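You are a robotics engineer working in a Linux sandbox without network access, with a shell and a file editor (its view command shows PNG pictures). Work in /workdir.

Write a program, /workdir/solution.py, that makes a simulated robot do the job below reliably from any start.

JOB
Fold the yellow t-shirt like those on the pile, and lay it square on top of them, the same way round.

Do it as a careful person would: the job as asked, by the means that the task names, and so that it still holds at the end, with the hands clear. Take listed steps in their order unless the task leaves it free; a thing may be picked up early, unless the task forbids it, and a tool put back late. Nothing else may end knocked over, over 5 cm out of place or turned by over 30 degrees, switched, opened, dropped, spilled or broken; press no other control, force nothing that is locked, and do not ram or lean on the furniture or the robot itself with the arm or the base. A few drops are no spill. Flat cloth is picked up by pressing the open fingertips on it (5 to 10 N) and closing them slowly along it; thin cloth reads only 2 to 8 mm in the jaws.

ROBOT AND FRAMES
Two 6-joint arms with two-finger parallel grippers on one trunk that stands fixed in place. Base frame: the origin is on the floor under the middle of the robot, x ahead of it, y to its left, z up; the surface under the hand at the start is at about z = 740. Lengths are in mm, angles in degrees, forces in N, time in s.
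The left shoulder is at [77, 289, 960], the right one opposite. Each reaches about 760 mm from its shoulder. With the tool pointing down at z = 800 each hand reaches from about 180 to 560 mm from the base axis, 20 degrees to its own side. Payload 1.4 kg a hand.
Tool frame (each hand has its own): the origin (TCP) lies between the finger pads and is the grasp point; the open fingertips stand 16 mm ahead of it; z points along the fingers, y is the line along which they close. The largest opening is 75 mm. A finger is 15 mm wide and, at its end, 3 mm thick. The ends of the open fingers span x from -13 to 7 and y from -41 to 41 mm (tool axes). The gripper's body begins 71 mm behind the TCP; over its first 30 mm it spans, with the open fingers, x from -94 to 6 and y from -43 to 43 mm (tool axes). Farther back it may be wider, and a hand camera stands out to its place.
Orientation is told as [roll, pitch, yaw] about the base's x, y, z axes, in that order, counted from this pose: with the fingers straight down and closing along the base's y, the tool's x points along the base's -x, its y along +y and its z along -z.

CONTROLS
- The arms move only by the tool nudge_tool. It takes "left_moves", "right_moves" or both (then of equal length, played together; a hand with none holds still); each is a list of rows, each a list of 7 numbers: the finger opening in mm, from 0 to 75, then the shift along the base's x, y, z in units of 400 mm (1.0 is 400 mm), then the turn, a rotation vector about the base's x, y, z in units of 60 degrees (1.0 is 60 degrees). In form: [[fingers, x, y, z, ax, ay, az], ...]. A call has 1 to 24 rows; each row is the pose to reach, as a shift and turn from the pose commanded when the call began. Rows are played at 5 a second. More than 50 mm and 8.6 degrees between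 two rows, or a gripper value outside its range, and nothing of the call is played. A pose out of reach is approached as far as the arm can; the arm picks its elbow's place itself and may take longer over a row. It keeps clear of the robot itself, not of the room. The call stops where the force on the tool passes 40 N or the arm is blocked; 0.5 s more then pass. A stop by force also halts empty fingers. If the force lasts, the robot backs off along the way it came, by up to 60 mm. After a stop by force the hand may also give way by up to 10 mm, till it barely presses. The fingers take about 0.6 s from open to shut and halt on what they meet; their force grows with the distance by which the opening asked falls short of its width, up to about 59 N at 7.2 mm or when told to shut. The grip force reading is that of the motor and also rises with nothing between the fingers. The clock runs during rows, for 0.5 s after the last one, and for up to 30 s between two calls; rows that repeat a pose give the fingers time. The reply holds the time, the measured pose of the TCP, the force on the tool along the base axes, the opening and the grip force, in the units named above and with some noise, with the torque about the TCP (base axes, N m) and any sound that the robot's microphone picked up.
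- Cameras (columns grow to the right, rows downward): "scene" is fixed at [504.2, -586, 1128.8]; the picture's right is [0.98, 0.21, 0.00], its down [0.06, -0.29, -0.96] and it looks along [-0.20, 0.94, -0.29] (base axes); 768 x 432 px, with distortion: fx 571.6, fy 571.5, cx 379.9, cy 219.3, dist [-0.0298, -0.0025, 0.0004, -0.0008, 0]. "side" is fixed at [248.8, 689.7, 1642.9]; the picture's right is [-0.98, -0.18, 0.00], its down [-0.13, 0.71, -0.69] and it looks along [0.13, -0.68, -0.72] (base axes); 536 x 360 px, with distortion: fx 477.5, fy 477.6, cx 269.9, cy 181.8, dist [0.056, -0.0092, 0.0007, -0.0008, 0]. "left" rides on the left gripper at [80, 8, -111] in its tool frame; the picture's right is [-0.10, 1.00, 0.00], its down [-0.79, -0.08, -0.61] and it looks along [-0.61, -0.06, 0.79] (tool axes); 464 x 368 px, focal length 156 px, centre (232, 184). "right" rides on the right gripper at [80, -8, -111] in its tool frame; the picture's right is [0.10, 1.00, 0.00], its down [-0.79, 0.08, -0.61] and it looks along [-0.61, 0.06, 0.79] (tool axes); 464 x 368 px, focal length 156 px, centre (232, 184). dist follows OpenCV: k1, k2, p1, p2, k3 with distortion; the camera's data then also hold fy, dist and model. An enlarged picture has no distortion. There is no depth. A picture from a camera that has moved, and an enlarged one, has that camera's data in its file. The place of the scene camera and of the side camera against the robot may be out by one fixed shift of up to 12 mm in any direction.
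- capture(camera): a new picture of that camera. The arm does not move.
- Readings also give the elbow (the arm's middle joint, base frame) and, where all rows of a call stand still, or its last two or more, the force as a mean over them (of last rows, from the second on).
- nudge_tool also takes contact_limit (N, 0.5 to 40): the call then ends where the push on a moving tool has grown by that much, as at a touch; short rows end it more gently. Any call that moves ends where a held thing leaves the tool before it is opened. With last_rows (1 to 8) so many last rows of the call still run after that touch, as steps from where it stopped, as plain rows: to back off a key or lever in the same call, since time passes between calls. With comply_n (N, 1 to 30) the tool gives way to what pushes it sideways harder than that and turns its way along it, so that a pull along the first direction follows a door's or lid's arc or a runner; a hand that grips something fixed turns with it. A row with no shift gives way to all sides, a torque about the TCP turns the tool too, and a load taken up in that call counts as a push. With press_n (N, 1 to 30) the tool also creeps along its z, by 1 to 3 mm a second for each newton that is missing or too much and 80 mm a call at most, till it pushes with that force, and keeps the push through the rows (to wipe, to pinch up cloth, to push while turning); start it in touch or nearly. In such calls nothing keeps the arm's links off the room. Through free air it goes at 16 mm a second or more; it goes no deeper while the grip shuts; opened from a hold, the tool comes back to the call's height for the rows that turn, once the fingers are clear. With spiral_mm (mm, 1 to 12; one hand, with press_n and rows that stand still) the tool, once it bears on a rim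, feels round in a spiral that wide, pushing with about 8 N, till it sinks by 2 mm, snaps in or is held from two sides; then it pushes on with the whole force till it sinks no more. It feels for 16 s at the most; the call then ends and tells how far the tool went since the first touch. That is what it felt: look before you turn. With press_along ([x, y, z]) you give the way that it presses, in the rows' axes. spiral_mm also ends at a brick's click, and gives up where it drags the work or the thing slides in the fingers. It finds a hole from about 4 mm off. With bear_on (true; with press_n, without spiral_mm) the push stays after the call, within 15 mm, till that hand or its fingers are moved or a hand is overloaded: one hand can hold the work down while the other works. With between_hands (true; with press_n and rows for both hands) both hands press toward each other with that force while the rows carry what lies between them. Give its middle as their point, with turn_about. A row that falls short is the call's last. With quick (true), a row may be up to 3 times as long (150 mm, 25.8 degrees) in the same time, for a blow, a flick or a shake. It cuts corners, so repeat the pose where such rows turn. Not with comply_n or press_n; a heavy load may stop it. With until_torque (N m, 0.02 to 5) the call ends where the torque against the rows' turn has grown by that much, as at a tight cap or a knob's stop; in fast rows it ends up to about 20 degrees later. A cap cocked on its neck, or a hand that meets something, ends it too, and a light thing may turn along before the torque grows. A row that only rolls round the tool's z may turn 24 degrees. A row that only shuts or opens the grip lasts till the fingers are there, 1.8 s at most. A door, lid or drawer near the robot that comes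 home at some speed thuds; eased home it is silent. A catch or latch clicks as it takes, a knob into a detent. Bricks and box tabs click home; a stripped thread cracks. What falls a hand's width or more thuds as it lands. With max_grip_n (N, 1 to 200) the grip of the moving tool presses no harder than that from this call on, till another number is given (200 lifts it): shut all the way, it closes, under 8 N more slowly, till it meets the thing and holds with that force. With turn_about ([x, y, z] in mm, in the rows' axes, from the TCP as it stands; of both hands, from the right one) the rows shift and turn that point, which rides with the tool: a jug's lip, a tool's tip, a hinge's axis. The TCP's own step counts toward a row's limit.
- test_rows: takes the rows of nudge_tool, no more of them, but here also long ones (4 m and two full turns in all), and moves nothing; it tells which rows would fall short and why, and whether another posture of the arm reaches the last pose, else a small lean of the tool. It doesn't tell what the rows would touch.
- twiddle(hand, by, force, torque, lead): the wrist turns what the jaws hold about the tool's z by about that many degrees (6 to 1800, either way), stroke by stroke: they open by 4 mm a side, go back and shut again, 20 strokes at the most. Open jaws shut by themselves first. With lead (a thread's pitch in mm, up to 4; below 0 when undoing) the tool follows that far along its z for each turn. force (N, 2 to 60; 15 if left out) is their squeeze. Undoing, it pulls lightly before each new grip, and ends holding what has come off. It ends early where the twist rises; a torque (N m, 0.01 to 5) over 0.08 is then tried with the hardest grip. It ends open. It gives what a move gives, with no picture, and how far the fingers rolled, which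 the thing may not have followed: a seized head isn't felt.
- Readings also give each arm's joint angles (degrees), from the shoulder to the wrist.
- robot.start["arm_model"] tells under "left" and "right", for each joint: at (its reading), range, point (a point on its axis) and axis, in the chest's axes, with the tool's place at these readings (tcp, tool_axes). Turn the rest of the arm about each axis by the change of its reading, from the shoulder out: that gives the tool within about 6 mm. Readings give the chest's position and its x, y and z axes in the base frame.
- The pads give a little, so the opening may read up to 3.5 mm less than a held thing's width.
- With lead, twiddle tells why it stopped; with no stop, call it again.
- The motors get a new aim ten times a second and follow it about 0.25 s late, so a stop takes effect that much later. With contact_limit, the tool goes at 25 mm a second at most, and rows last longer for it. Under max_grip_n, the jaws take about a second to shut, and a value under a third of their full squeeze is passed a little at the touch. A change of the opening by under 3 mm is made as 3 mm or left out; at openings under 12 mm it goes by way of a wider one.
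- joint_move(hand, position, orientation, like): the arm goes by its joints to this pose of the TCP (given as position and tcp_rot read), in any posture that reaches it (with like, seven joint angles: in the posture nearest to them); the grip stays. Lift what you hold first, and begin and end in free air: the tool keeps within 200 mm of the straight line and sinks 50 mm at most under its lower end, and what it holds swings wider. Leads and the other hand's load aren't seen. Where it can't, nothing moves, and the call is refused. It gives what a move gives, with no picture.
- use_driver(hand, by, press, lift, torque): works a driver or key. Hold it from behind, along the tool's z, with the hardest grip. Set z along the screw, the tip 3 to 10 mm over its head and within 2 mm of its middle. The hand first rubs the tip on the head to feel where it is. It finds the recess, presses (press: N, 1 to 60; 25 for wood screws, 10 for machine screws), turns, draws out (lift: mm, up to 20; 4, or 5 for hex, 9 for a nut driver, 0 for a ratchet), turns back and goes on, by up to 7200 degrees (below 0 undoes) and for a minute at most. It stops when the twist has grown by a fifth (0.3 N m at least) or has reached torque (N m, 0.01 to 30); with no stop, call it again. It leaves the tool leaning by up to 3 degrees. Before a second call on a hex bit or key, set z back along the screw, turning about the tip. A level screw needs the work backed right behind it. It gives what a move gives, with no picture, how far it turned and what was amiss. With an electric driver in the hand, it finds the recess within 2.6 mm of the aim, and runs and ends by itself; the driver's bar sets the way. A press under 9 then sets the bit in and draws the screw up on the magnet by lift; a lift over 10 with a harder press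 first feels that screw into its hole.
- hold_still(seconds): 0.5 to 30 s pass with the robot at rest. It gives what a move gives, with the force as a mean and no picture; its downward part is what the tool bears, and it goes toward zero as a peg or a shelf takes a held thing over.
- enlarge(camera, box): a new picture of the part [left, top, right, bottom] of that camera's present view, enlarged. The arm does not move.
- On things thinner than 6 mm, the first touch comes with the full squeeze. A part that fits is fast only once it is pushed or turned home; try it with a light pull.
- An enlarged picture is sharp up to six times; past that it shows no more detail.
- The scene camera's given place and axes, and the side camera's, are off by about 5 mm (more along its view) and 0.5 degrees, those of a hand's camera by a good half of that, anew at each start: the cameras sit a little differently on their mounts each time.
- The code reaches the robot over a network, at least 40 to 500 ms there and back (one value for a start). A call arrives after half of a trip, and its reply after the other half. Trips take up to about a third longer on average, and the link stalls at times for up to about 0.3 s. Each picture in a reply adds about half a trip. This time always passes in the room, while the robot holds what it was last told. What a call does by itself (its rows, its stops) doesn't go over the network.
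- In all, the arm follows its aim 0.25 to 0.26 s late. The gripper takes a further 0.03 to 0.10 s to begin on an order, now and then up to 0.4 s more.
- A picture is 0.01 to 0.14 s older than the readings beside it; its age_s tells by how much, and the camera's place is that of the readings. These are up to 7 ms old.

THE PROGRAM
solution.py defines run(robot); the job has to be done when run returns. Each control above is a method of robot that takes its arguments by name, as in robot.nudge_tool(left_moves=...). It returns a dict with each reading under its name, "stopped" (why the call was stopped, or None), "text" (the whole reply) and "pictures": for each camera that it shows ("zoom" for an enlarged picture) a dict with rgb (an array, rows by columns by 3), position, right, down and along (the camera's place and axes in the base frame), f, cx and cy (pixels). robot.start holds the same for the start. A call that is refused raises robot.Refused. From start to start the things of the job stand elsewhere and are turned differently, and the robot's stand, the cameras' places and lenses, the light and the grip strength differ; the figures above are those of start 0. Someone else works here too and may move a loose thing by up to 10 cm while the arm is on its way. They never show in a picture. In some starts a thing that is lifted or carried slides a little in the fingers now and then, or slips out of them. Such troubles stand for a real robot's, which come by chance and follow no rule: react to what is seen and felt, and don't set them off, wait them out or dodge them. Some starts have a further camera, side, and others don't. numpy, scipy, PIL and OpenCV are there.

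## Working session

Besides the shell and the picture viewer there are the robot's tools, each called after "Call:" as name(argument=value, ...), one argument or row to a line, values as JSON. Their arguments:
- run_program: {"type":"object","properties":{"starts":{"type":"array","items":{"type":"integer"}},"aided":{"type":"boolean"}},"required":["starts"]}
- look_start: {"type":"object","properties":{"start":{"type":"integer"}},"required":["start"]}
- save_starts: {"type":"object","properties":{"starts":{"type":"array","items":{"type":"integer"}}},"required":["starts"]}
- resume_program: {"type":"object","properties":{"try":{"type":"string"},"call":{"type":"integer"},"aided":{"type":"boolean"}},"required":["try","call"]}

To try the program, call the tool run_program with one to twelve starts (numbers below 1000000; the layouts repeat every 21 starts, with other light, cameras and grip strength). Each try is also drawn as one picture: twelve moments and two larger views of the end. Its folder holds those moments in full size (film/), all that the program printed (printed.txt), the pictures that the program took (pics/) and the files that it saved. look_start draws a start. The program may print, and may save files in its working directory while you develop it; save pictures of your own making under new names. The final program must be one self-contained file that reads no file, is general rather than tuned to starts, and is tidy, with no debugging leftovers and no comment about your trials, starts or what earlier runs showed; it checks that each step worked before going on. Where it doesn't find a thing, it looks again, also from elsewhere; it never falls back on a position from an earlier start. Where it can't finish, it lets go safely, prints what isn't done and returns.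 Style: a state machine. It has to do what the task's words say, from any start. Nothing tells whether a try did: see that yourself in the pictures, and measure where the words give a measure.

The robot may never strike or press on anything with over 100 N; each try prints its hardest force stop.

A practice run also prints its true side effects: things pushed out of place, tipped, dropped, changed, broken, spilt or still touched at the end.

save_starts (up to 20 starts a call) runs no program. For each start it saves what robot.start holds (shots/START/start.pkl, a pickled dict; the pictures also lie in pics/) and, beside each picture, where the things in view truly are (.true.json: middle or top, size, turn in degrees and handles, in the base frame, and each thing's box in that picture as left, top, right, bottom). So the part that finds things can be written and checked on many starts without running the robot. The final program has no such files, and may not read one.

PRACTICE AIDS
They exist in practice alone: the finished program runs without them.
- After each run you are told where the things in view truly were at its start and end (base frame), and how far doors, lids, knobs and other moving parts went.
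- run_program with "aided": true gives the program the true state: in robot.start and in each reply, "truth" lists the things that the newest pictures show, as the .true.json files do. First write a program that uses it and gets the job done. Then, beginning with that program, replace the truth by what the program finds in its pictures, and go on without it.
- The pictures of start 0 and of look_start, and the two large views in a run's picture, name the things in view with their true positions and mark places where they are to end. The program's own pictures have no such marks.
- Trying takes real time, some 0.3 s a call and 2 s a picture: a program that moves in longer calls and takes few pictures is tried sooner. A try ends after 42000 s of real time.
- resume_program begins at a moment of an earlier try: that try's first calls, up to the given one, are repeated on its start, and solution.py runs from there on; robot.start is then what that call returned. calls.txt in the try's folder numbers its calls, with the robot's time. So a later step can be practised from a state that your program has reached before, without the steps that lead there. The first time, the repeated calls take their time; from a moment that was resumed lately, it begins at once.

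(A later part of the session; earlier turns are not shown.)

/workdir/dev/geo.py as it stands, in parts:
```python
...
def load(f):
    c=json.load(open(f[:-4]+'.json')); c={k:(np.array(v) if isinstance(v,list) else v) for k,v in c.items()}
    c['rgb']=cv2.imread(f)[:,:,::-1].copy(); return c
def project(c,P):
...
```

View /workdir/dev/t.png

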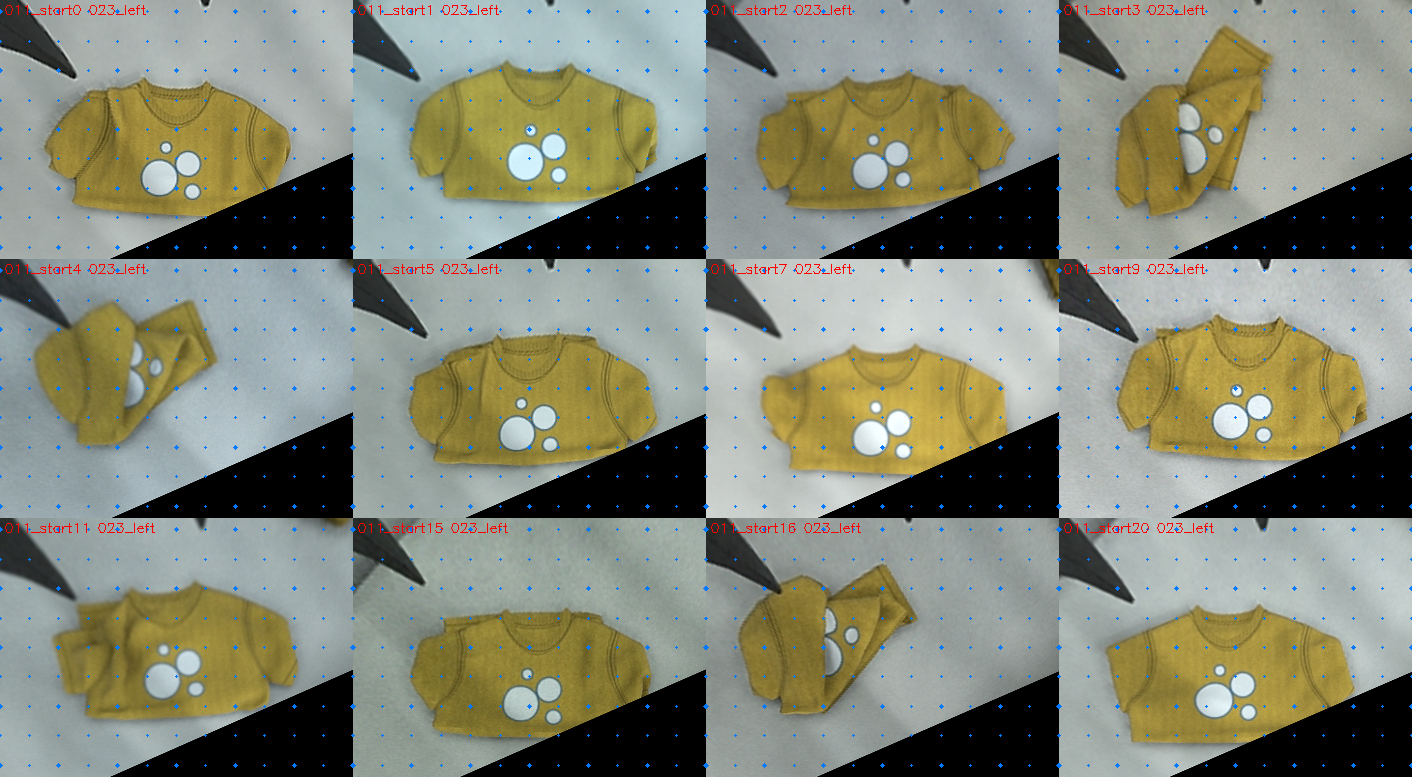

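```bash
cd /workdir; for s in 3 4 16 11; do sed -n '3,11p' runs/011_start$s/log.txt | cut -c1-120; done; for s in 0 1 2 5 7 9 11 15 20; do head -1 runs/011_start$s/log.txt; grep -A9 '^lean' runs/011_start$s/log.txt | grep -A5 closed | grep tip | sed 's/.*gap/gap/' | tr '\n' ' '; echo; done; grep -h "pile want" runs/011_start*/log.txt | cut -c1-150 | sed 's/array//g' | grep "415"; python3 - <<'E'
from PIL import Image
import glob
ims=[]
for s in (0,1,2,5,7,9,11,15,20):
    f=sorted(glob.glob(f'/workdir/runs/011_start{s}/film/*'))
    if s==0: print([x.split('/')[-1] for x in f])
E
```

```text
--- pressed t=8.8 wall 33
   l tip=[540.4 169.7 741. ] err=[-3.1  1.4 -1. ] F=[-1.7, 0.7, 9.4] gap=39.8 gf=0.0
   r tip=[546.9 -68.4 745.3] err=[1.3 2.7 3.3] F=[7.5, 6.3, 14.6] gap=39.8 gf=0.0
--- closed t=15.3 wall 188
   l tip=[540.1 167.8 740.5] err=[-3.3 -0.5 -1.5] F=[-0.87, 0.2, 10.94] gap=4.2 gf=17.6
   r tip=[538.2 -71.6 743.3] err=[-7.3 -0.6  1.3] F=[2.55, 2.95, 13.08] gap=0.0 gf=45.9
--- half up t=18.9 wall 92
   l tip=[541.3 174.5 979.9] err=[-0.5  1.9 -5.1] F=[-1.7, -1.2, -3.6] gap=4.2 gf=16.9
   r tip=[545.9 -74.2 982.2] err=[ 1.6  0.6 -2.8] F=[1.4, -0.8, -2.7] gap=0.0 gf=45.3
--- pressed t=7.9 wall 35
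   l tip=[516.9 241.8 742.5] err=[ 0.9 -0.2  0.5] F=[0.2, -0.3, 11.8] gap=39.8 gf=0.2
   r tip=[477.5   5.1 742.4] err=[-3.8  1.5  0.4] F=[5.0, 6.0, 11.9] gap=39.9 gf=0.0
--- closed t=14.5 wall 194
   l tip=[519.6 240.4 742.1] err=[ 3.5 -1.5  0.1] F=[-0.4, 0.34, 11.31] gap=3.9 gf=19.8
   r tip=[474.6   4.6 740.1] err=[-6.7  1.  -1.9] F=[5.25, 6.23, 12.16] gap=0.0 gf=41.8
--- half up t=18.5 wall 112
   l tip=[517.  244.8 980.5] err=[-0.2 -1.2 -4.5] F=[0.0, -1.6, -4.7] gap=3.8 gf=19.9
   r tip=[476.9   1.2 983.7] err=[-1.2  0.2 -1.3] F=[-0.1, -0.9, -3.7] gap=0.0 gf=41.5
--- pressed t=8.7 wall 26
   l tip=[445.8 233.3 741.3] err=[-3.1  0.5 -0.7] F=[2.0, 0.6, 12.5] gap=38.5 gf=0.1
   r tip=[486.7  -2.2 744.3] err=[-1.9  1.   2.3] F=[6.6, 4.9, 13.1] gap=39.2 gf=0.0
--- closed t=11.6 wall 82
   l tip=[449.8 231.9 741.2] err=[ 0.9 -0.9 -0.8] F=[2.97, 0.2, 11.48] gap=3.1 gf=51.4
   r tip=[480.4  -4.3 742.3] err=[-8.2 -1.   0.3] F=[-2.53, -2.14, 12.66] gap=0.0 gf=36.6
--- half up t=15.4 wall 105
   l tip=[448.  235.1 978.1] err=[ 1.9 -1.2 -6.9] F=[-1.2, -1.0, -4.2] gap=3.1 gf=51.1
   r tip=[490.3  -6.3 981.4] err=[ 1.4 -0.2 -3.6] F=[0.1, -0.9, -4.0] gap=0.0 gf=36.2
--- pressed t=10.8 wall 52
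   l tip=[457.4 269.4 741.2] err=[-3.9 -0.8 -0.8] F=[-2.0, 0.0, 10.8] gap=40.0 gf=0.1
   r tip=[551.1  51.  753.1] err=[-0.5  3.9 11.1] F=[-0.9, 0.8, 13.9] gap=39.7 gf=0.1
--- closed t=17.8 wall 209
   l tip=[461.5 269.  740.9] err=[ 0.1 -1.1 -1.1] F=[-2.74, -0.27, 10.8] gap=3.8 gf=15.6
   r tip=[550.9  49.7 747.5] err=[-0.7  2.6  5.5] F=[-6.03, -3.08, 12.48] gap=1.7 gf=57.2
--- half up t=22.1 wall 112
   l tip=[460.6 267.9 979. ] err=[ 2.7 -4.2 -6. ] F=[1.0, -1.5, -3.1] gap=3.5 gf=15.2
   r tip=[549.9  47.2 976.7] err=[ 0.1  2.1 -8.3] F=[0.5, 0.5, -3.1] gap=1.7 gf=57.1
0 (44, 7, 208, 220, 398)
gap=4.1 gf=7.5 gap=7.0 gf=11.2 gap=2.2 gf=59.4 gap=3.3 gf=58.8 
1 (56, 7, 208, 220, 398)
gap=6.7 gf=9.0 gap=4.3 gf=50.0 gap=6.2 gf=7.3 gap=4.1 gf=49.9 
2 (68, 7, 208, 220, 398)
gap=5.7 gf=34.9 gap=6.1 gf=33.3 gap=5.3 gf=34.2 gap=6.1 gf=32.8 
5 (68, 10, 208, 228, 398)
gap=7.0 gf=26.7 gap=6.4 gf=15.8 gap=6.7 gf=25.1 gap=4.9 gf=54.0 
7 (56, 7, 195, 220, 385)
gap=7.2 gf=9.8 gap=8.0 gf=16.1 gap=7.0 gf=8.5 gap=7.2 gf=11.4 
9 (56, 7, 220, 220, 385)
gap=2.8 gf=41.8 gap=6.3 gf=27.0 gap=2.8 gf=41.6 gap=4.9 gf=58.6 
11 (56, 5, 208, 228, 385)
gap=1.7 gf=42.4 gap=7.2 gf=19.4 gap=1.7 gf=41.6 gap=6.7 gf=16.5 
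15 (68, 7, 195, 228, 398)
gap=4.2 gf=55.5 gap=7.3 gf=50.3 gap=4.0 gf=54.9 gap=7.1 gf=49.3 
20 (50, 7, 208, 212, 385)
gap=3.6 gf=59.0 gap=5.0 gf=58.8 gap=3.3 gf=59.2 gap=4.6 gf=59.4 
pile want [ 415. -175.] -65 got [(([-1.6, -8.1]), 17), (([ 4.7, -8.8]), 19)]
pile want [ 415. -175.] -65 got [(([16.7, -4.5]), 20), (([23.9, -5.6]), 23)]
pile want [ 415. -175.] -65 got [(([31.9, 28.2]), 35), (([39.6, 25.7]), 37)]
pile want [ 415. -175.] -65 got [(([18.7,  2.3]), 19), (([25.9,  1.2]), 21)]
pile want [ 415. -175.] -65 got [(([ -3.1, -18.4]), 1), (([  0.5, -17.9]), 3)]
pile want [ 415. -175.] -65 got [(([ 18.9, -21. ]), 44), (([ 24.3, -21.3]), 47)]
pile want [ 415. -175.] -65 got [(([10.9, -7.3]), 11), (([15.9, -8.5]), 14)]
pile want [ 415. -175.] -65 got [(([ 27. , -22.5]), 59), (([ 26.9, -20.3]), 61)]
pile want [ 415. -175.] -65 got [(([11.8, -5.5]), 33), (([19.9, -7.1]), 36)]
pile want [ 415. -175.] -65 got [(([30.5, 13.4]), 22), (([36.8, 12.6]), 25)]
pile want [ 415. -175.] -65 got [(([ 1.5, -6.2]), -2), (([ 4.2, -7.5]), 0)]
pile want [ 415. -175.] -65 got [(([ 9.5, -5.6]), 15), (([14.9, -5.9]), 17)]
['00_0s.png', '01_15s.png', '02_20s.png', '03_30s.png', '04_43s.png', '05_50s.png', '06_61s.png', '07_67s.png', '08_80s.png', '09_85s.png', '10_89s.png', '11_96s.png']
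```

View /workdir/runs/011_start7/film.png

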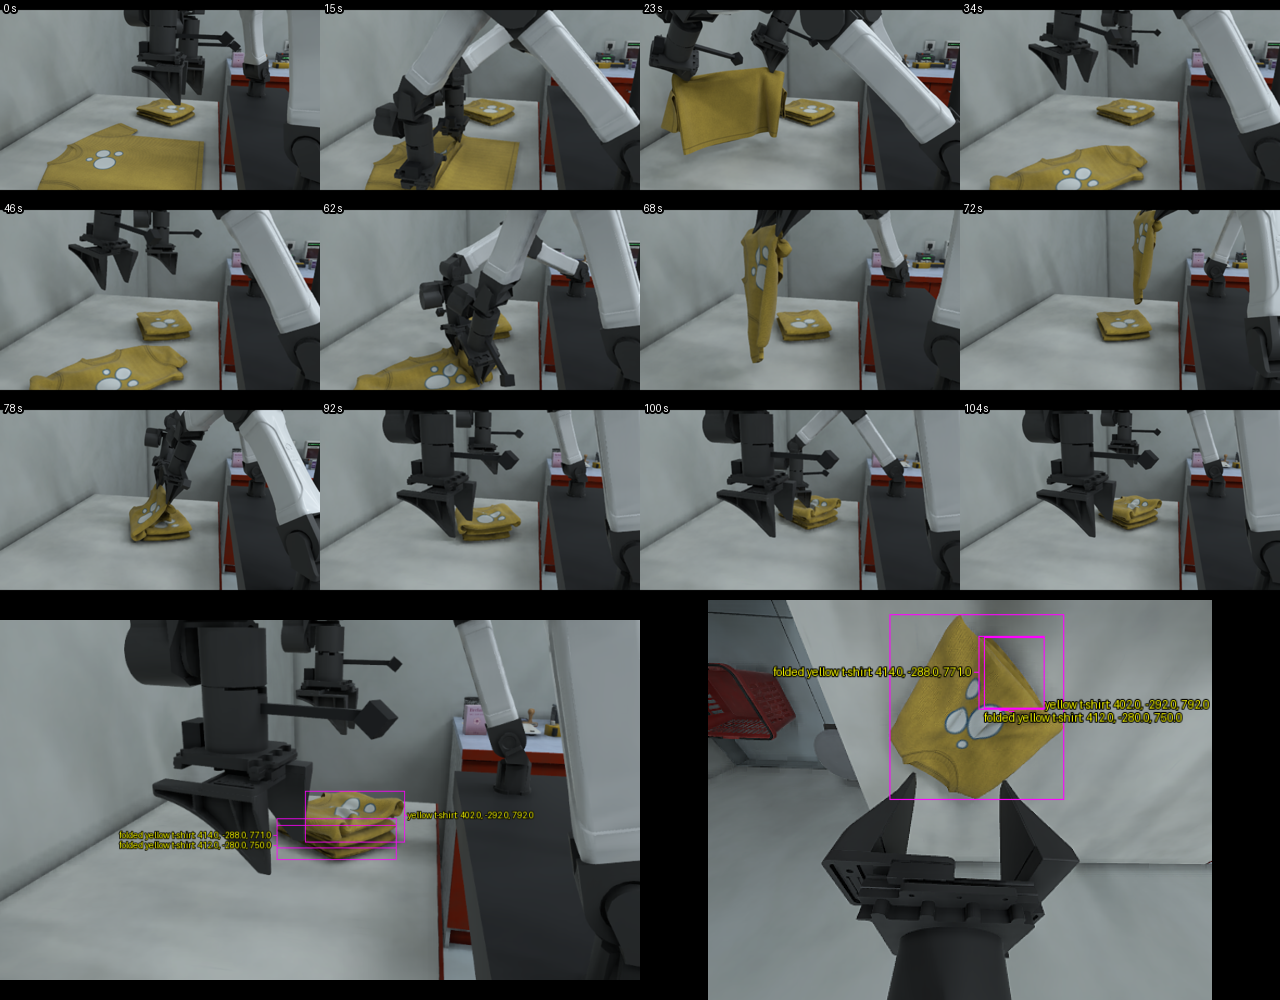

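```bash
cd /workdir; python3 - <<'E'
import cv2,glob,numpy as np
def crop(f,w=232):
    im=cv2.imread(f); h=cv2.cvtColor(cv2.blur(im,(3,3)),cv2.COLOR_BGR2HSV); m=((h[...,0]>18)&(h[...,0]<36)&(h[...,1]>140)&(h[...,2]>50)).astype(np.uint8)
    ys,xs=np.nonzero(cv2.morphologyEx(m,cv2.MORPH_OPEN,np.ones((3,3))))
    x,y,a,b=xs.min(),ys.min(),np.ptp(xs),np.ptp(ys); r=max(a,b)*.58+10; M=np.array([[w/2/r,0,w/2-(x+a/2)*w/2/r],[0,w/2/r,w/2-(y+b/2)*w/2/r]])
    return np.clip(cv2.warpAffine(im,M,(w,w),flags=cv2.INTER_CUBIC)*1.3,0,255).astype(np.uint8)
rows=[]
for s in (0,1,2,9,20):
    fs=sorted(glob.glob(f'runs/011_start{s}/film/*')); rows.append(np.hstack([crop(f) for f in [fs[2]]+fs[7:]]))
cv2.imwrite('dev/t.png',np.vstack(rows))
E
ls runs/011_start0 runs/011_start0/pics | grep -v json | tr '\n' ' '
```

```text
runs/011_start0: calls.txt film film.png log.txt pics printed.txt solution.py  runs/011_start0/pics: 000_left.png 000_right.png 000_scene.png 000_side.png 002_left.png 003_right.png 015_scene.png 016_side.png 023_left.png 024_right.png 035_right.png 036_left.png 039_left.png 040_right.png 051_scene.png 052_side.png 054_scene.png 055_side.png 057_scene.png 058_side.png 060_scene.png 061_side.png 
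```

View /workdir/dev/t.png

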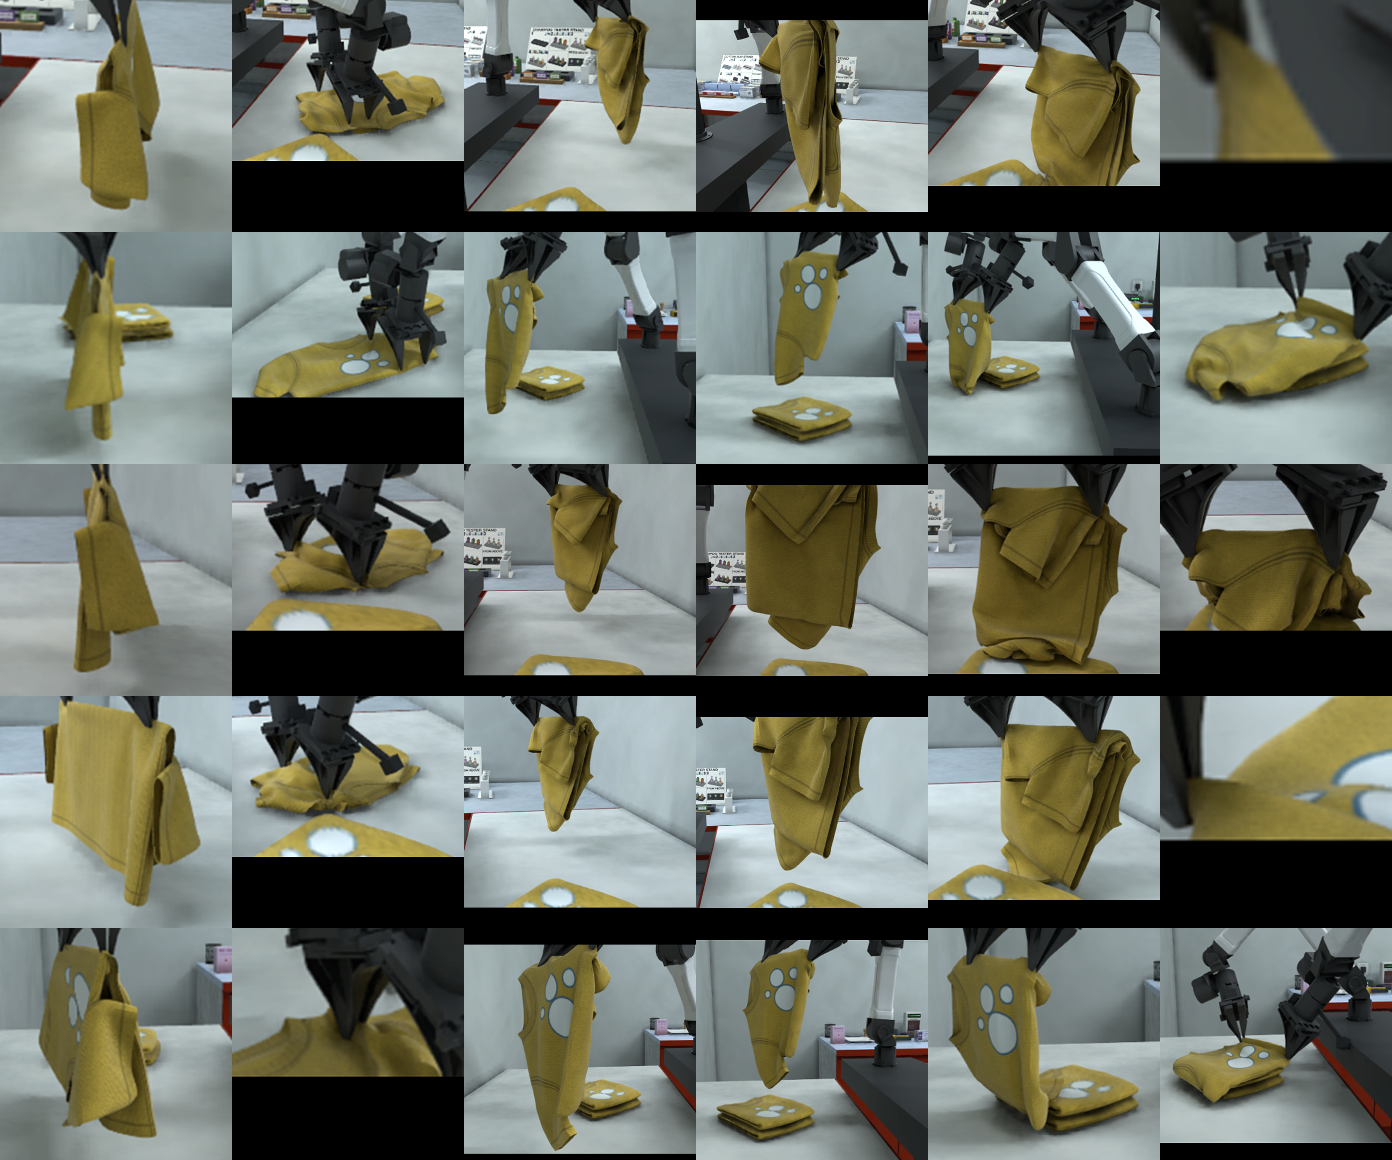

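```bash
cd /workdir; cat > dev/cc.py <<'E'
import cv2,glob,numpy as np,sys,re,os
# cc.py cols size run:sub:regex:from:to  crops round all yellow
def crop(f,w):
    im=cv2.imread(f); h=cv2.cvtColor(cv2.blur(im,(3,3)),cv2.COLOR_BGR2HSV); m=((h[...,0]>18)&(h[...,0]<36)&(h[...,1]>140)&(h[...,2]>50)).astype(np.uint8)
    k,l,st,_=cv2.connectedComponentsWithStats(cv2.morphologyEx(m,cv2.MORPH_OPEN,np.ones((3,3))))
    if k<2: return np.zeros((w,w,3),np.uint8)
    keep=np.isin(l,1+np.nonzero(st[1:,4]>.15*st[1:,4].max())[0]); ys,xs=np.nonzero(keep)
    x,y,a,b=xs.min(),ys.min(),np.ptp(xs),np.ptp(ys); r=max(a,b)*.56+10; M=np.array([[w/2/r,0,w/2-(x+a/2)*w/2/r],[0,w/2/r,w/2-(y+b/2)*w/2/r]])
    o=np.clip(cv2.warpAffine(im,M,(w,w),flags=cv2.INTER_CUBIC)*1.3,0,255).astype(np.uint8)
    cv2.putText(o,f.split('/')[-3][9:]+' '+os.path.basename(f)[:-4],(3,12),0,.42,(0,0,255),1); return o
cols,w=int(sys.argv[1]),int(sys.argv[2]); ims=[]
for a in sys.argv[3:]:
    r,sub,rx,i,j=(a.split(':')+['',''])[:5]
    fs=[f for f in sorted(glob.glob(f'/workdir/runs/{r}/{sub}/*.png')) if re.search(rx,os.path.basename(f))]
    ims+=[crop(f,w) for f in fs[int(i) if i else None:int(j) if j else None]]
while len(ims)%cols: ims.append(ims[0]*0)
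cv2.imwrite('/workdir/dev/t.png',np.vstack([np.hstack(ims[i:i+cols]) for i in range(0,len(ims),cols)]))
E
python3 dev/cc.py 5 280 011_start7:pics:scene:3:8 011_start7:pics:right:-2 011_start5:pics:scene:-2 011_start5:film:.:-1 011_start15:pics:scene:-2 011_start15:film:.:-1 011_start11:pics:scene:-1 011_start11:film:.:-1; tail -12 runs/011_start7/log.txt | cut -c1-170
```

```text
   r tip=[ 537.6 -178.7  971.1] err=[-3.5  0.5 -5.9] F=[-11.2, -1.7, -5.3] gap=7.2 gf=10.2
--- down t=80.7 wall 168
   l tip=[ 279.2 -134.4  796.9] err=[ 2.9 -2.4  2.9] F=[1.8, -1.9, 4.6] gap=6.7 gf=7.3
   r tip=[ 345.3 -268.3  796.9] err=[3.6 3.9 2.9] F=[5.0, 0.7, -0.9] gap=7.2 gf=11.2
pile want [ 410. -182.] -65 got [(array([-2.7,  1.3]), -2), (array([0., 0.]), 0)]
on pile [ 70.9  40.9  55.7 -88.8  19.    9.9  -8.1   1.6] [103.8 -16.4]
--- drag pressed t=97.1 wall 203
   r tip=[ 408.1 -182.9  786.5] err=[-3.1 -1.3 -7.5] F=[2.1, 2.0, 10.8] gap=74.9 gf=0.1
--- dragged t=100.3 wall 75
   r tip=[ 420.4 -308.2  787.1] err=[-9.6  9.8 -6.9] F=[-7.9, 3.3, 6.8] gap=74.8 gf=0.0
pile want [ 430. -318.] -27 got [(array([-33.3,  25.7]), -12), (array([-27.9,  19.5]), -9)]
at end [ 71.6  40.9  57.6 -92.9  22.5   6.5  -7.9   4.1] [110.9 -18.3]
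```

View /workdir/dev/t.png

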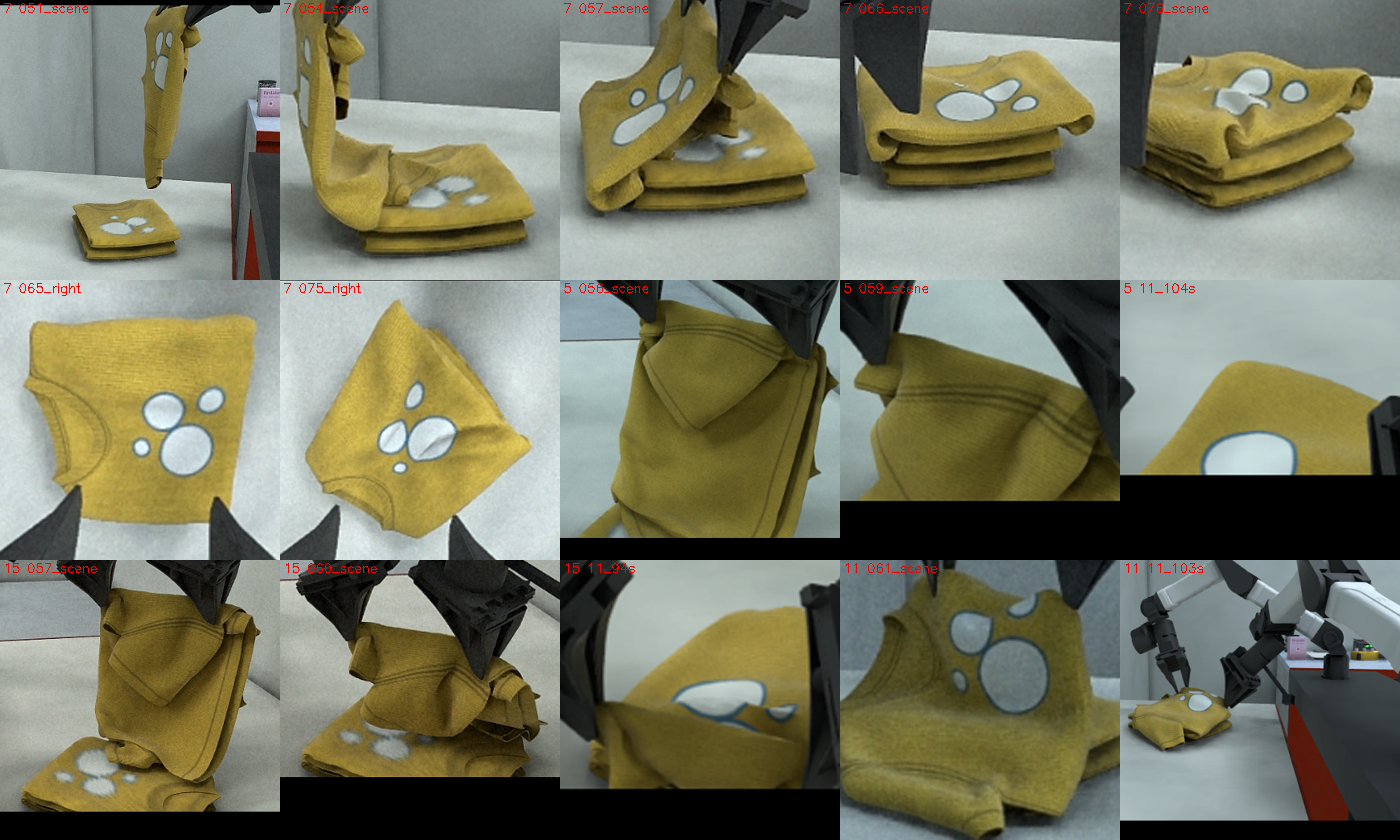

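```bash
cd /workdir; ls runs/007_start0/pics | grep png | tr '\n' ' '; cat runs/007_start0/pics/002*.json; cat dev/e3.py | head -40; python3 - <<'E'
import sys; sys.path.insert(0,'dev')
from geo import *
ims=[]
for s,(x,y,h) in {0:(460,-406,25),2:(335,-360,24),3:(378,-323,19),7:(430,-318,-27),8:(453,-330,1),9:(426,-308,4),14:(449,-402,9),4:(365,-300,33)}.items():
    c=load(sorted(glob.glob(f'runs/010_start{s}/pics/*_right.png'))[1])
    u=np.array([np.cos(np.radians(h)),np.sin(np.radians(h))]); v=np.array([-u[1],u[0]])
    A,B=np.meshgrid(np.arange(175,-175,-1.),np.arange(175,-175,-1.),indexing='ij'); P=np.dstack([x+A*u[0]+B*v[0],y+A*u[1]+B*v[1],np.full_like(A,782)])
    q=project(c,P).astype(np.float32)-.5; o=np.clip(cv2.remap(c['rgb'],q[...,0],q[...,1],cv2.INTER_CUBIC)[:,:,::-1]*1.25,0,255).astype(np.uint8)
    cv2.rectangle(o,(175-94,175-114),(175+94,175+114),(255,0,0),1); ims.append(o)
cv2.imwrite('dev/t.png',np.vstack([np.hstack(ims[:4]),np.hstack(ims[4:])]))
E
```

```text
000_left.png 000_right.png 000_scene.png 000_side.png 014_left.png 015_right.png 028_left.png 029_right.png 042_left.png 043_right.png 056_left.png 057_right.png 070_left.png 071_right.png def run(robot):
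    b=Bot(robot); rng=np.random.default_rng(int(robot.start['left_position'][0]*10)); D=[]
    b.go(step=45,left=([330,330,950],ori(0)),right=([330,-300,950],ori(0)))
    for k in range(45):
        W={}
        for h,sg in (('left',1),('right',-1)):
            while True:
                if k%3==0: p=np.array([rng.uniform(280,580),sg*rng.uniform(170,420),rng.uniform(850,1050)]); R=ori(rng.uniform(-70,70),rng.uniform(-25,10))
                else: p=b.cmd[h][0]+rng.normal(size=3)*(25,8)[k%3-1]; R=b.cmd[h][1]
                if p[2]>840 and sg*p[1]>150:
                    p,R,a=reachable(h,p+16*R[:,2],R,8)
                    if a<40 and bar_gap(balls(h,p,R))>40: break
            W[h]=(p,R)
        c0=dict(b.cmd); b.go(step=(25,45)[k%2],hold=(0,2)[k%4//2],**W)
        D.append(dict(c0=c0,c1=dict(b.cmd),r={k:v for k,v in b.last.items() if k not in('pictures',)}))
        if k%9==8: b.snap('left','right')
    T=[]
    b.go(step=45,left=([330,330,900],ori(0),40),right=([330,-150,1000],ori(0)))
    b.go(step=45,left=([380,470,790],ori(0),40))
    b.go(n=12,left=([380,470,735],),contact_limit=3); T.append(b.last['text'])
    b.go(n=4,left=(None,),press_n=6); T.append(b.last['text'])
    b.go(n=1,left=(None,None,0),press_n=6); T.append(b.last['text'])
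    b.go(left=(b.cmd['left'][0]+[0,0,60],)); T.append(b.last['text']+str(b.cmd['left'][0]))
    b.go(step=45,left=([400,120,900],ori(30),40),right=([400,-120,900],ori(-30),40))
    for yl,yr in ((0,0),(-90,90),(90,90),(30,-30),(-60,60)):
        b.go(step=45,left=([400,150,900],ori(yl),5),right=([400,-150,900],ori(yr),5))
        r=robot.test_rows(left_moves=[[5,0,-k*6/400,0,0,0,0] for k in range(1,25)],right_moves=[[5,0,k*6/400,0,0,0,0] for k in range(1,25)]); T.append(f'{yl},{yr} '+r['text'])
    b.go(step=20,left=([400,20,900],),right=([400,-20,900],)); T.append(b.last['text'])
    pickle.dump(D,open('D.pkl','wb')); open('T.txt','w').write('\n=====\n'.join(T))cat: 'runs/007_start0/pics/002*.json': No such file or directory
```

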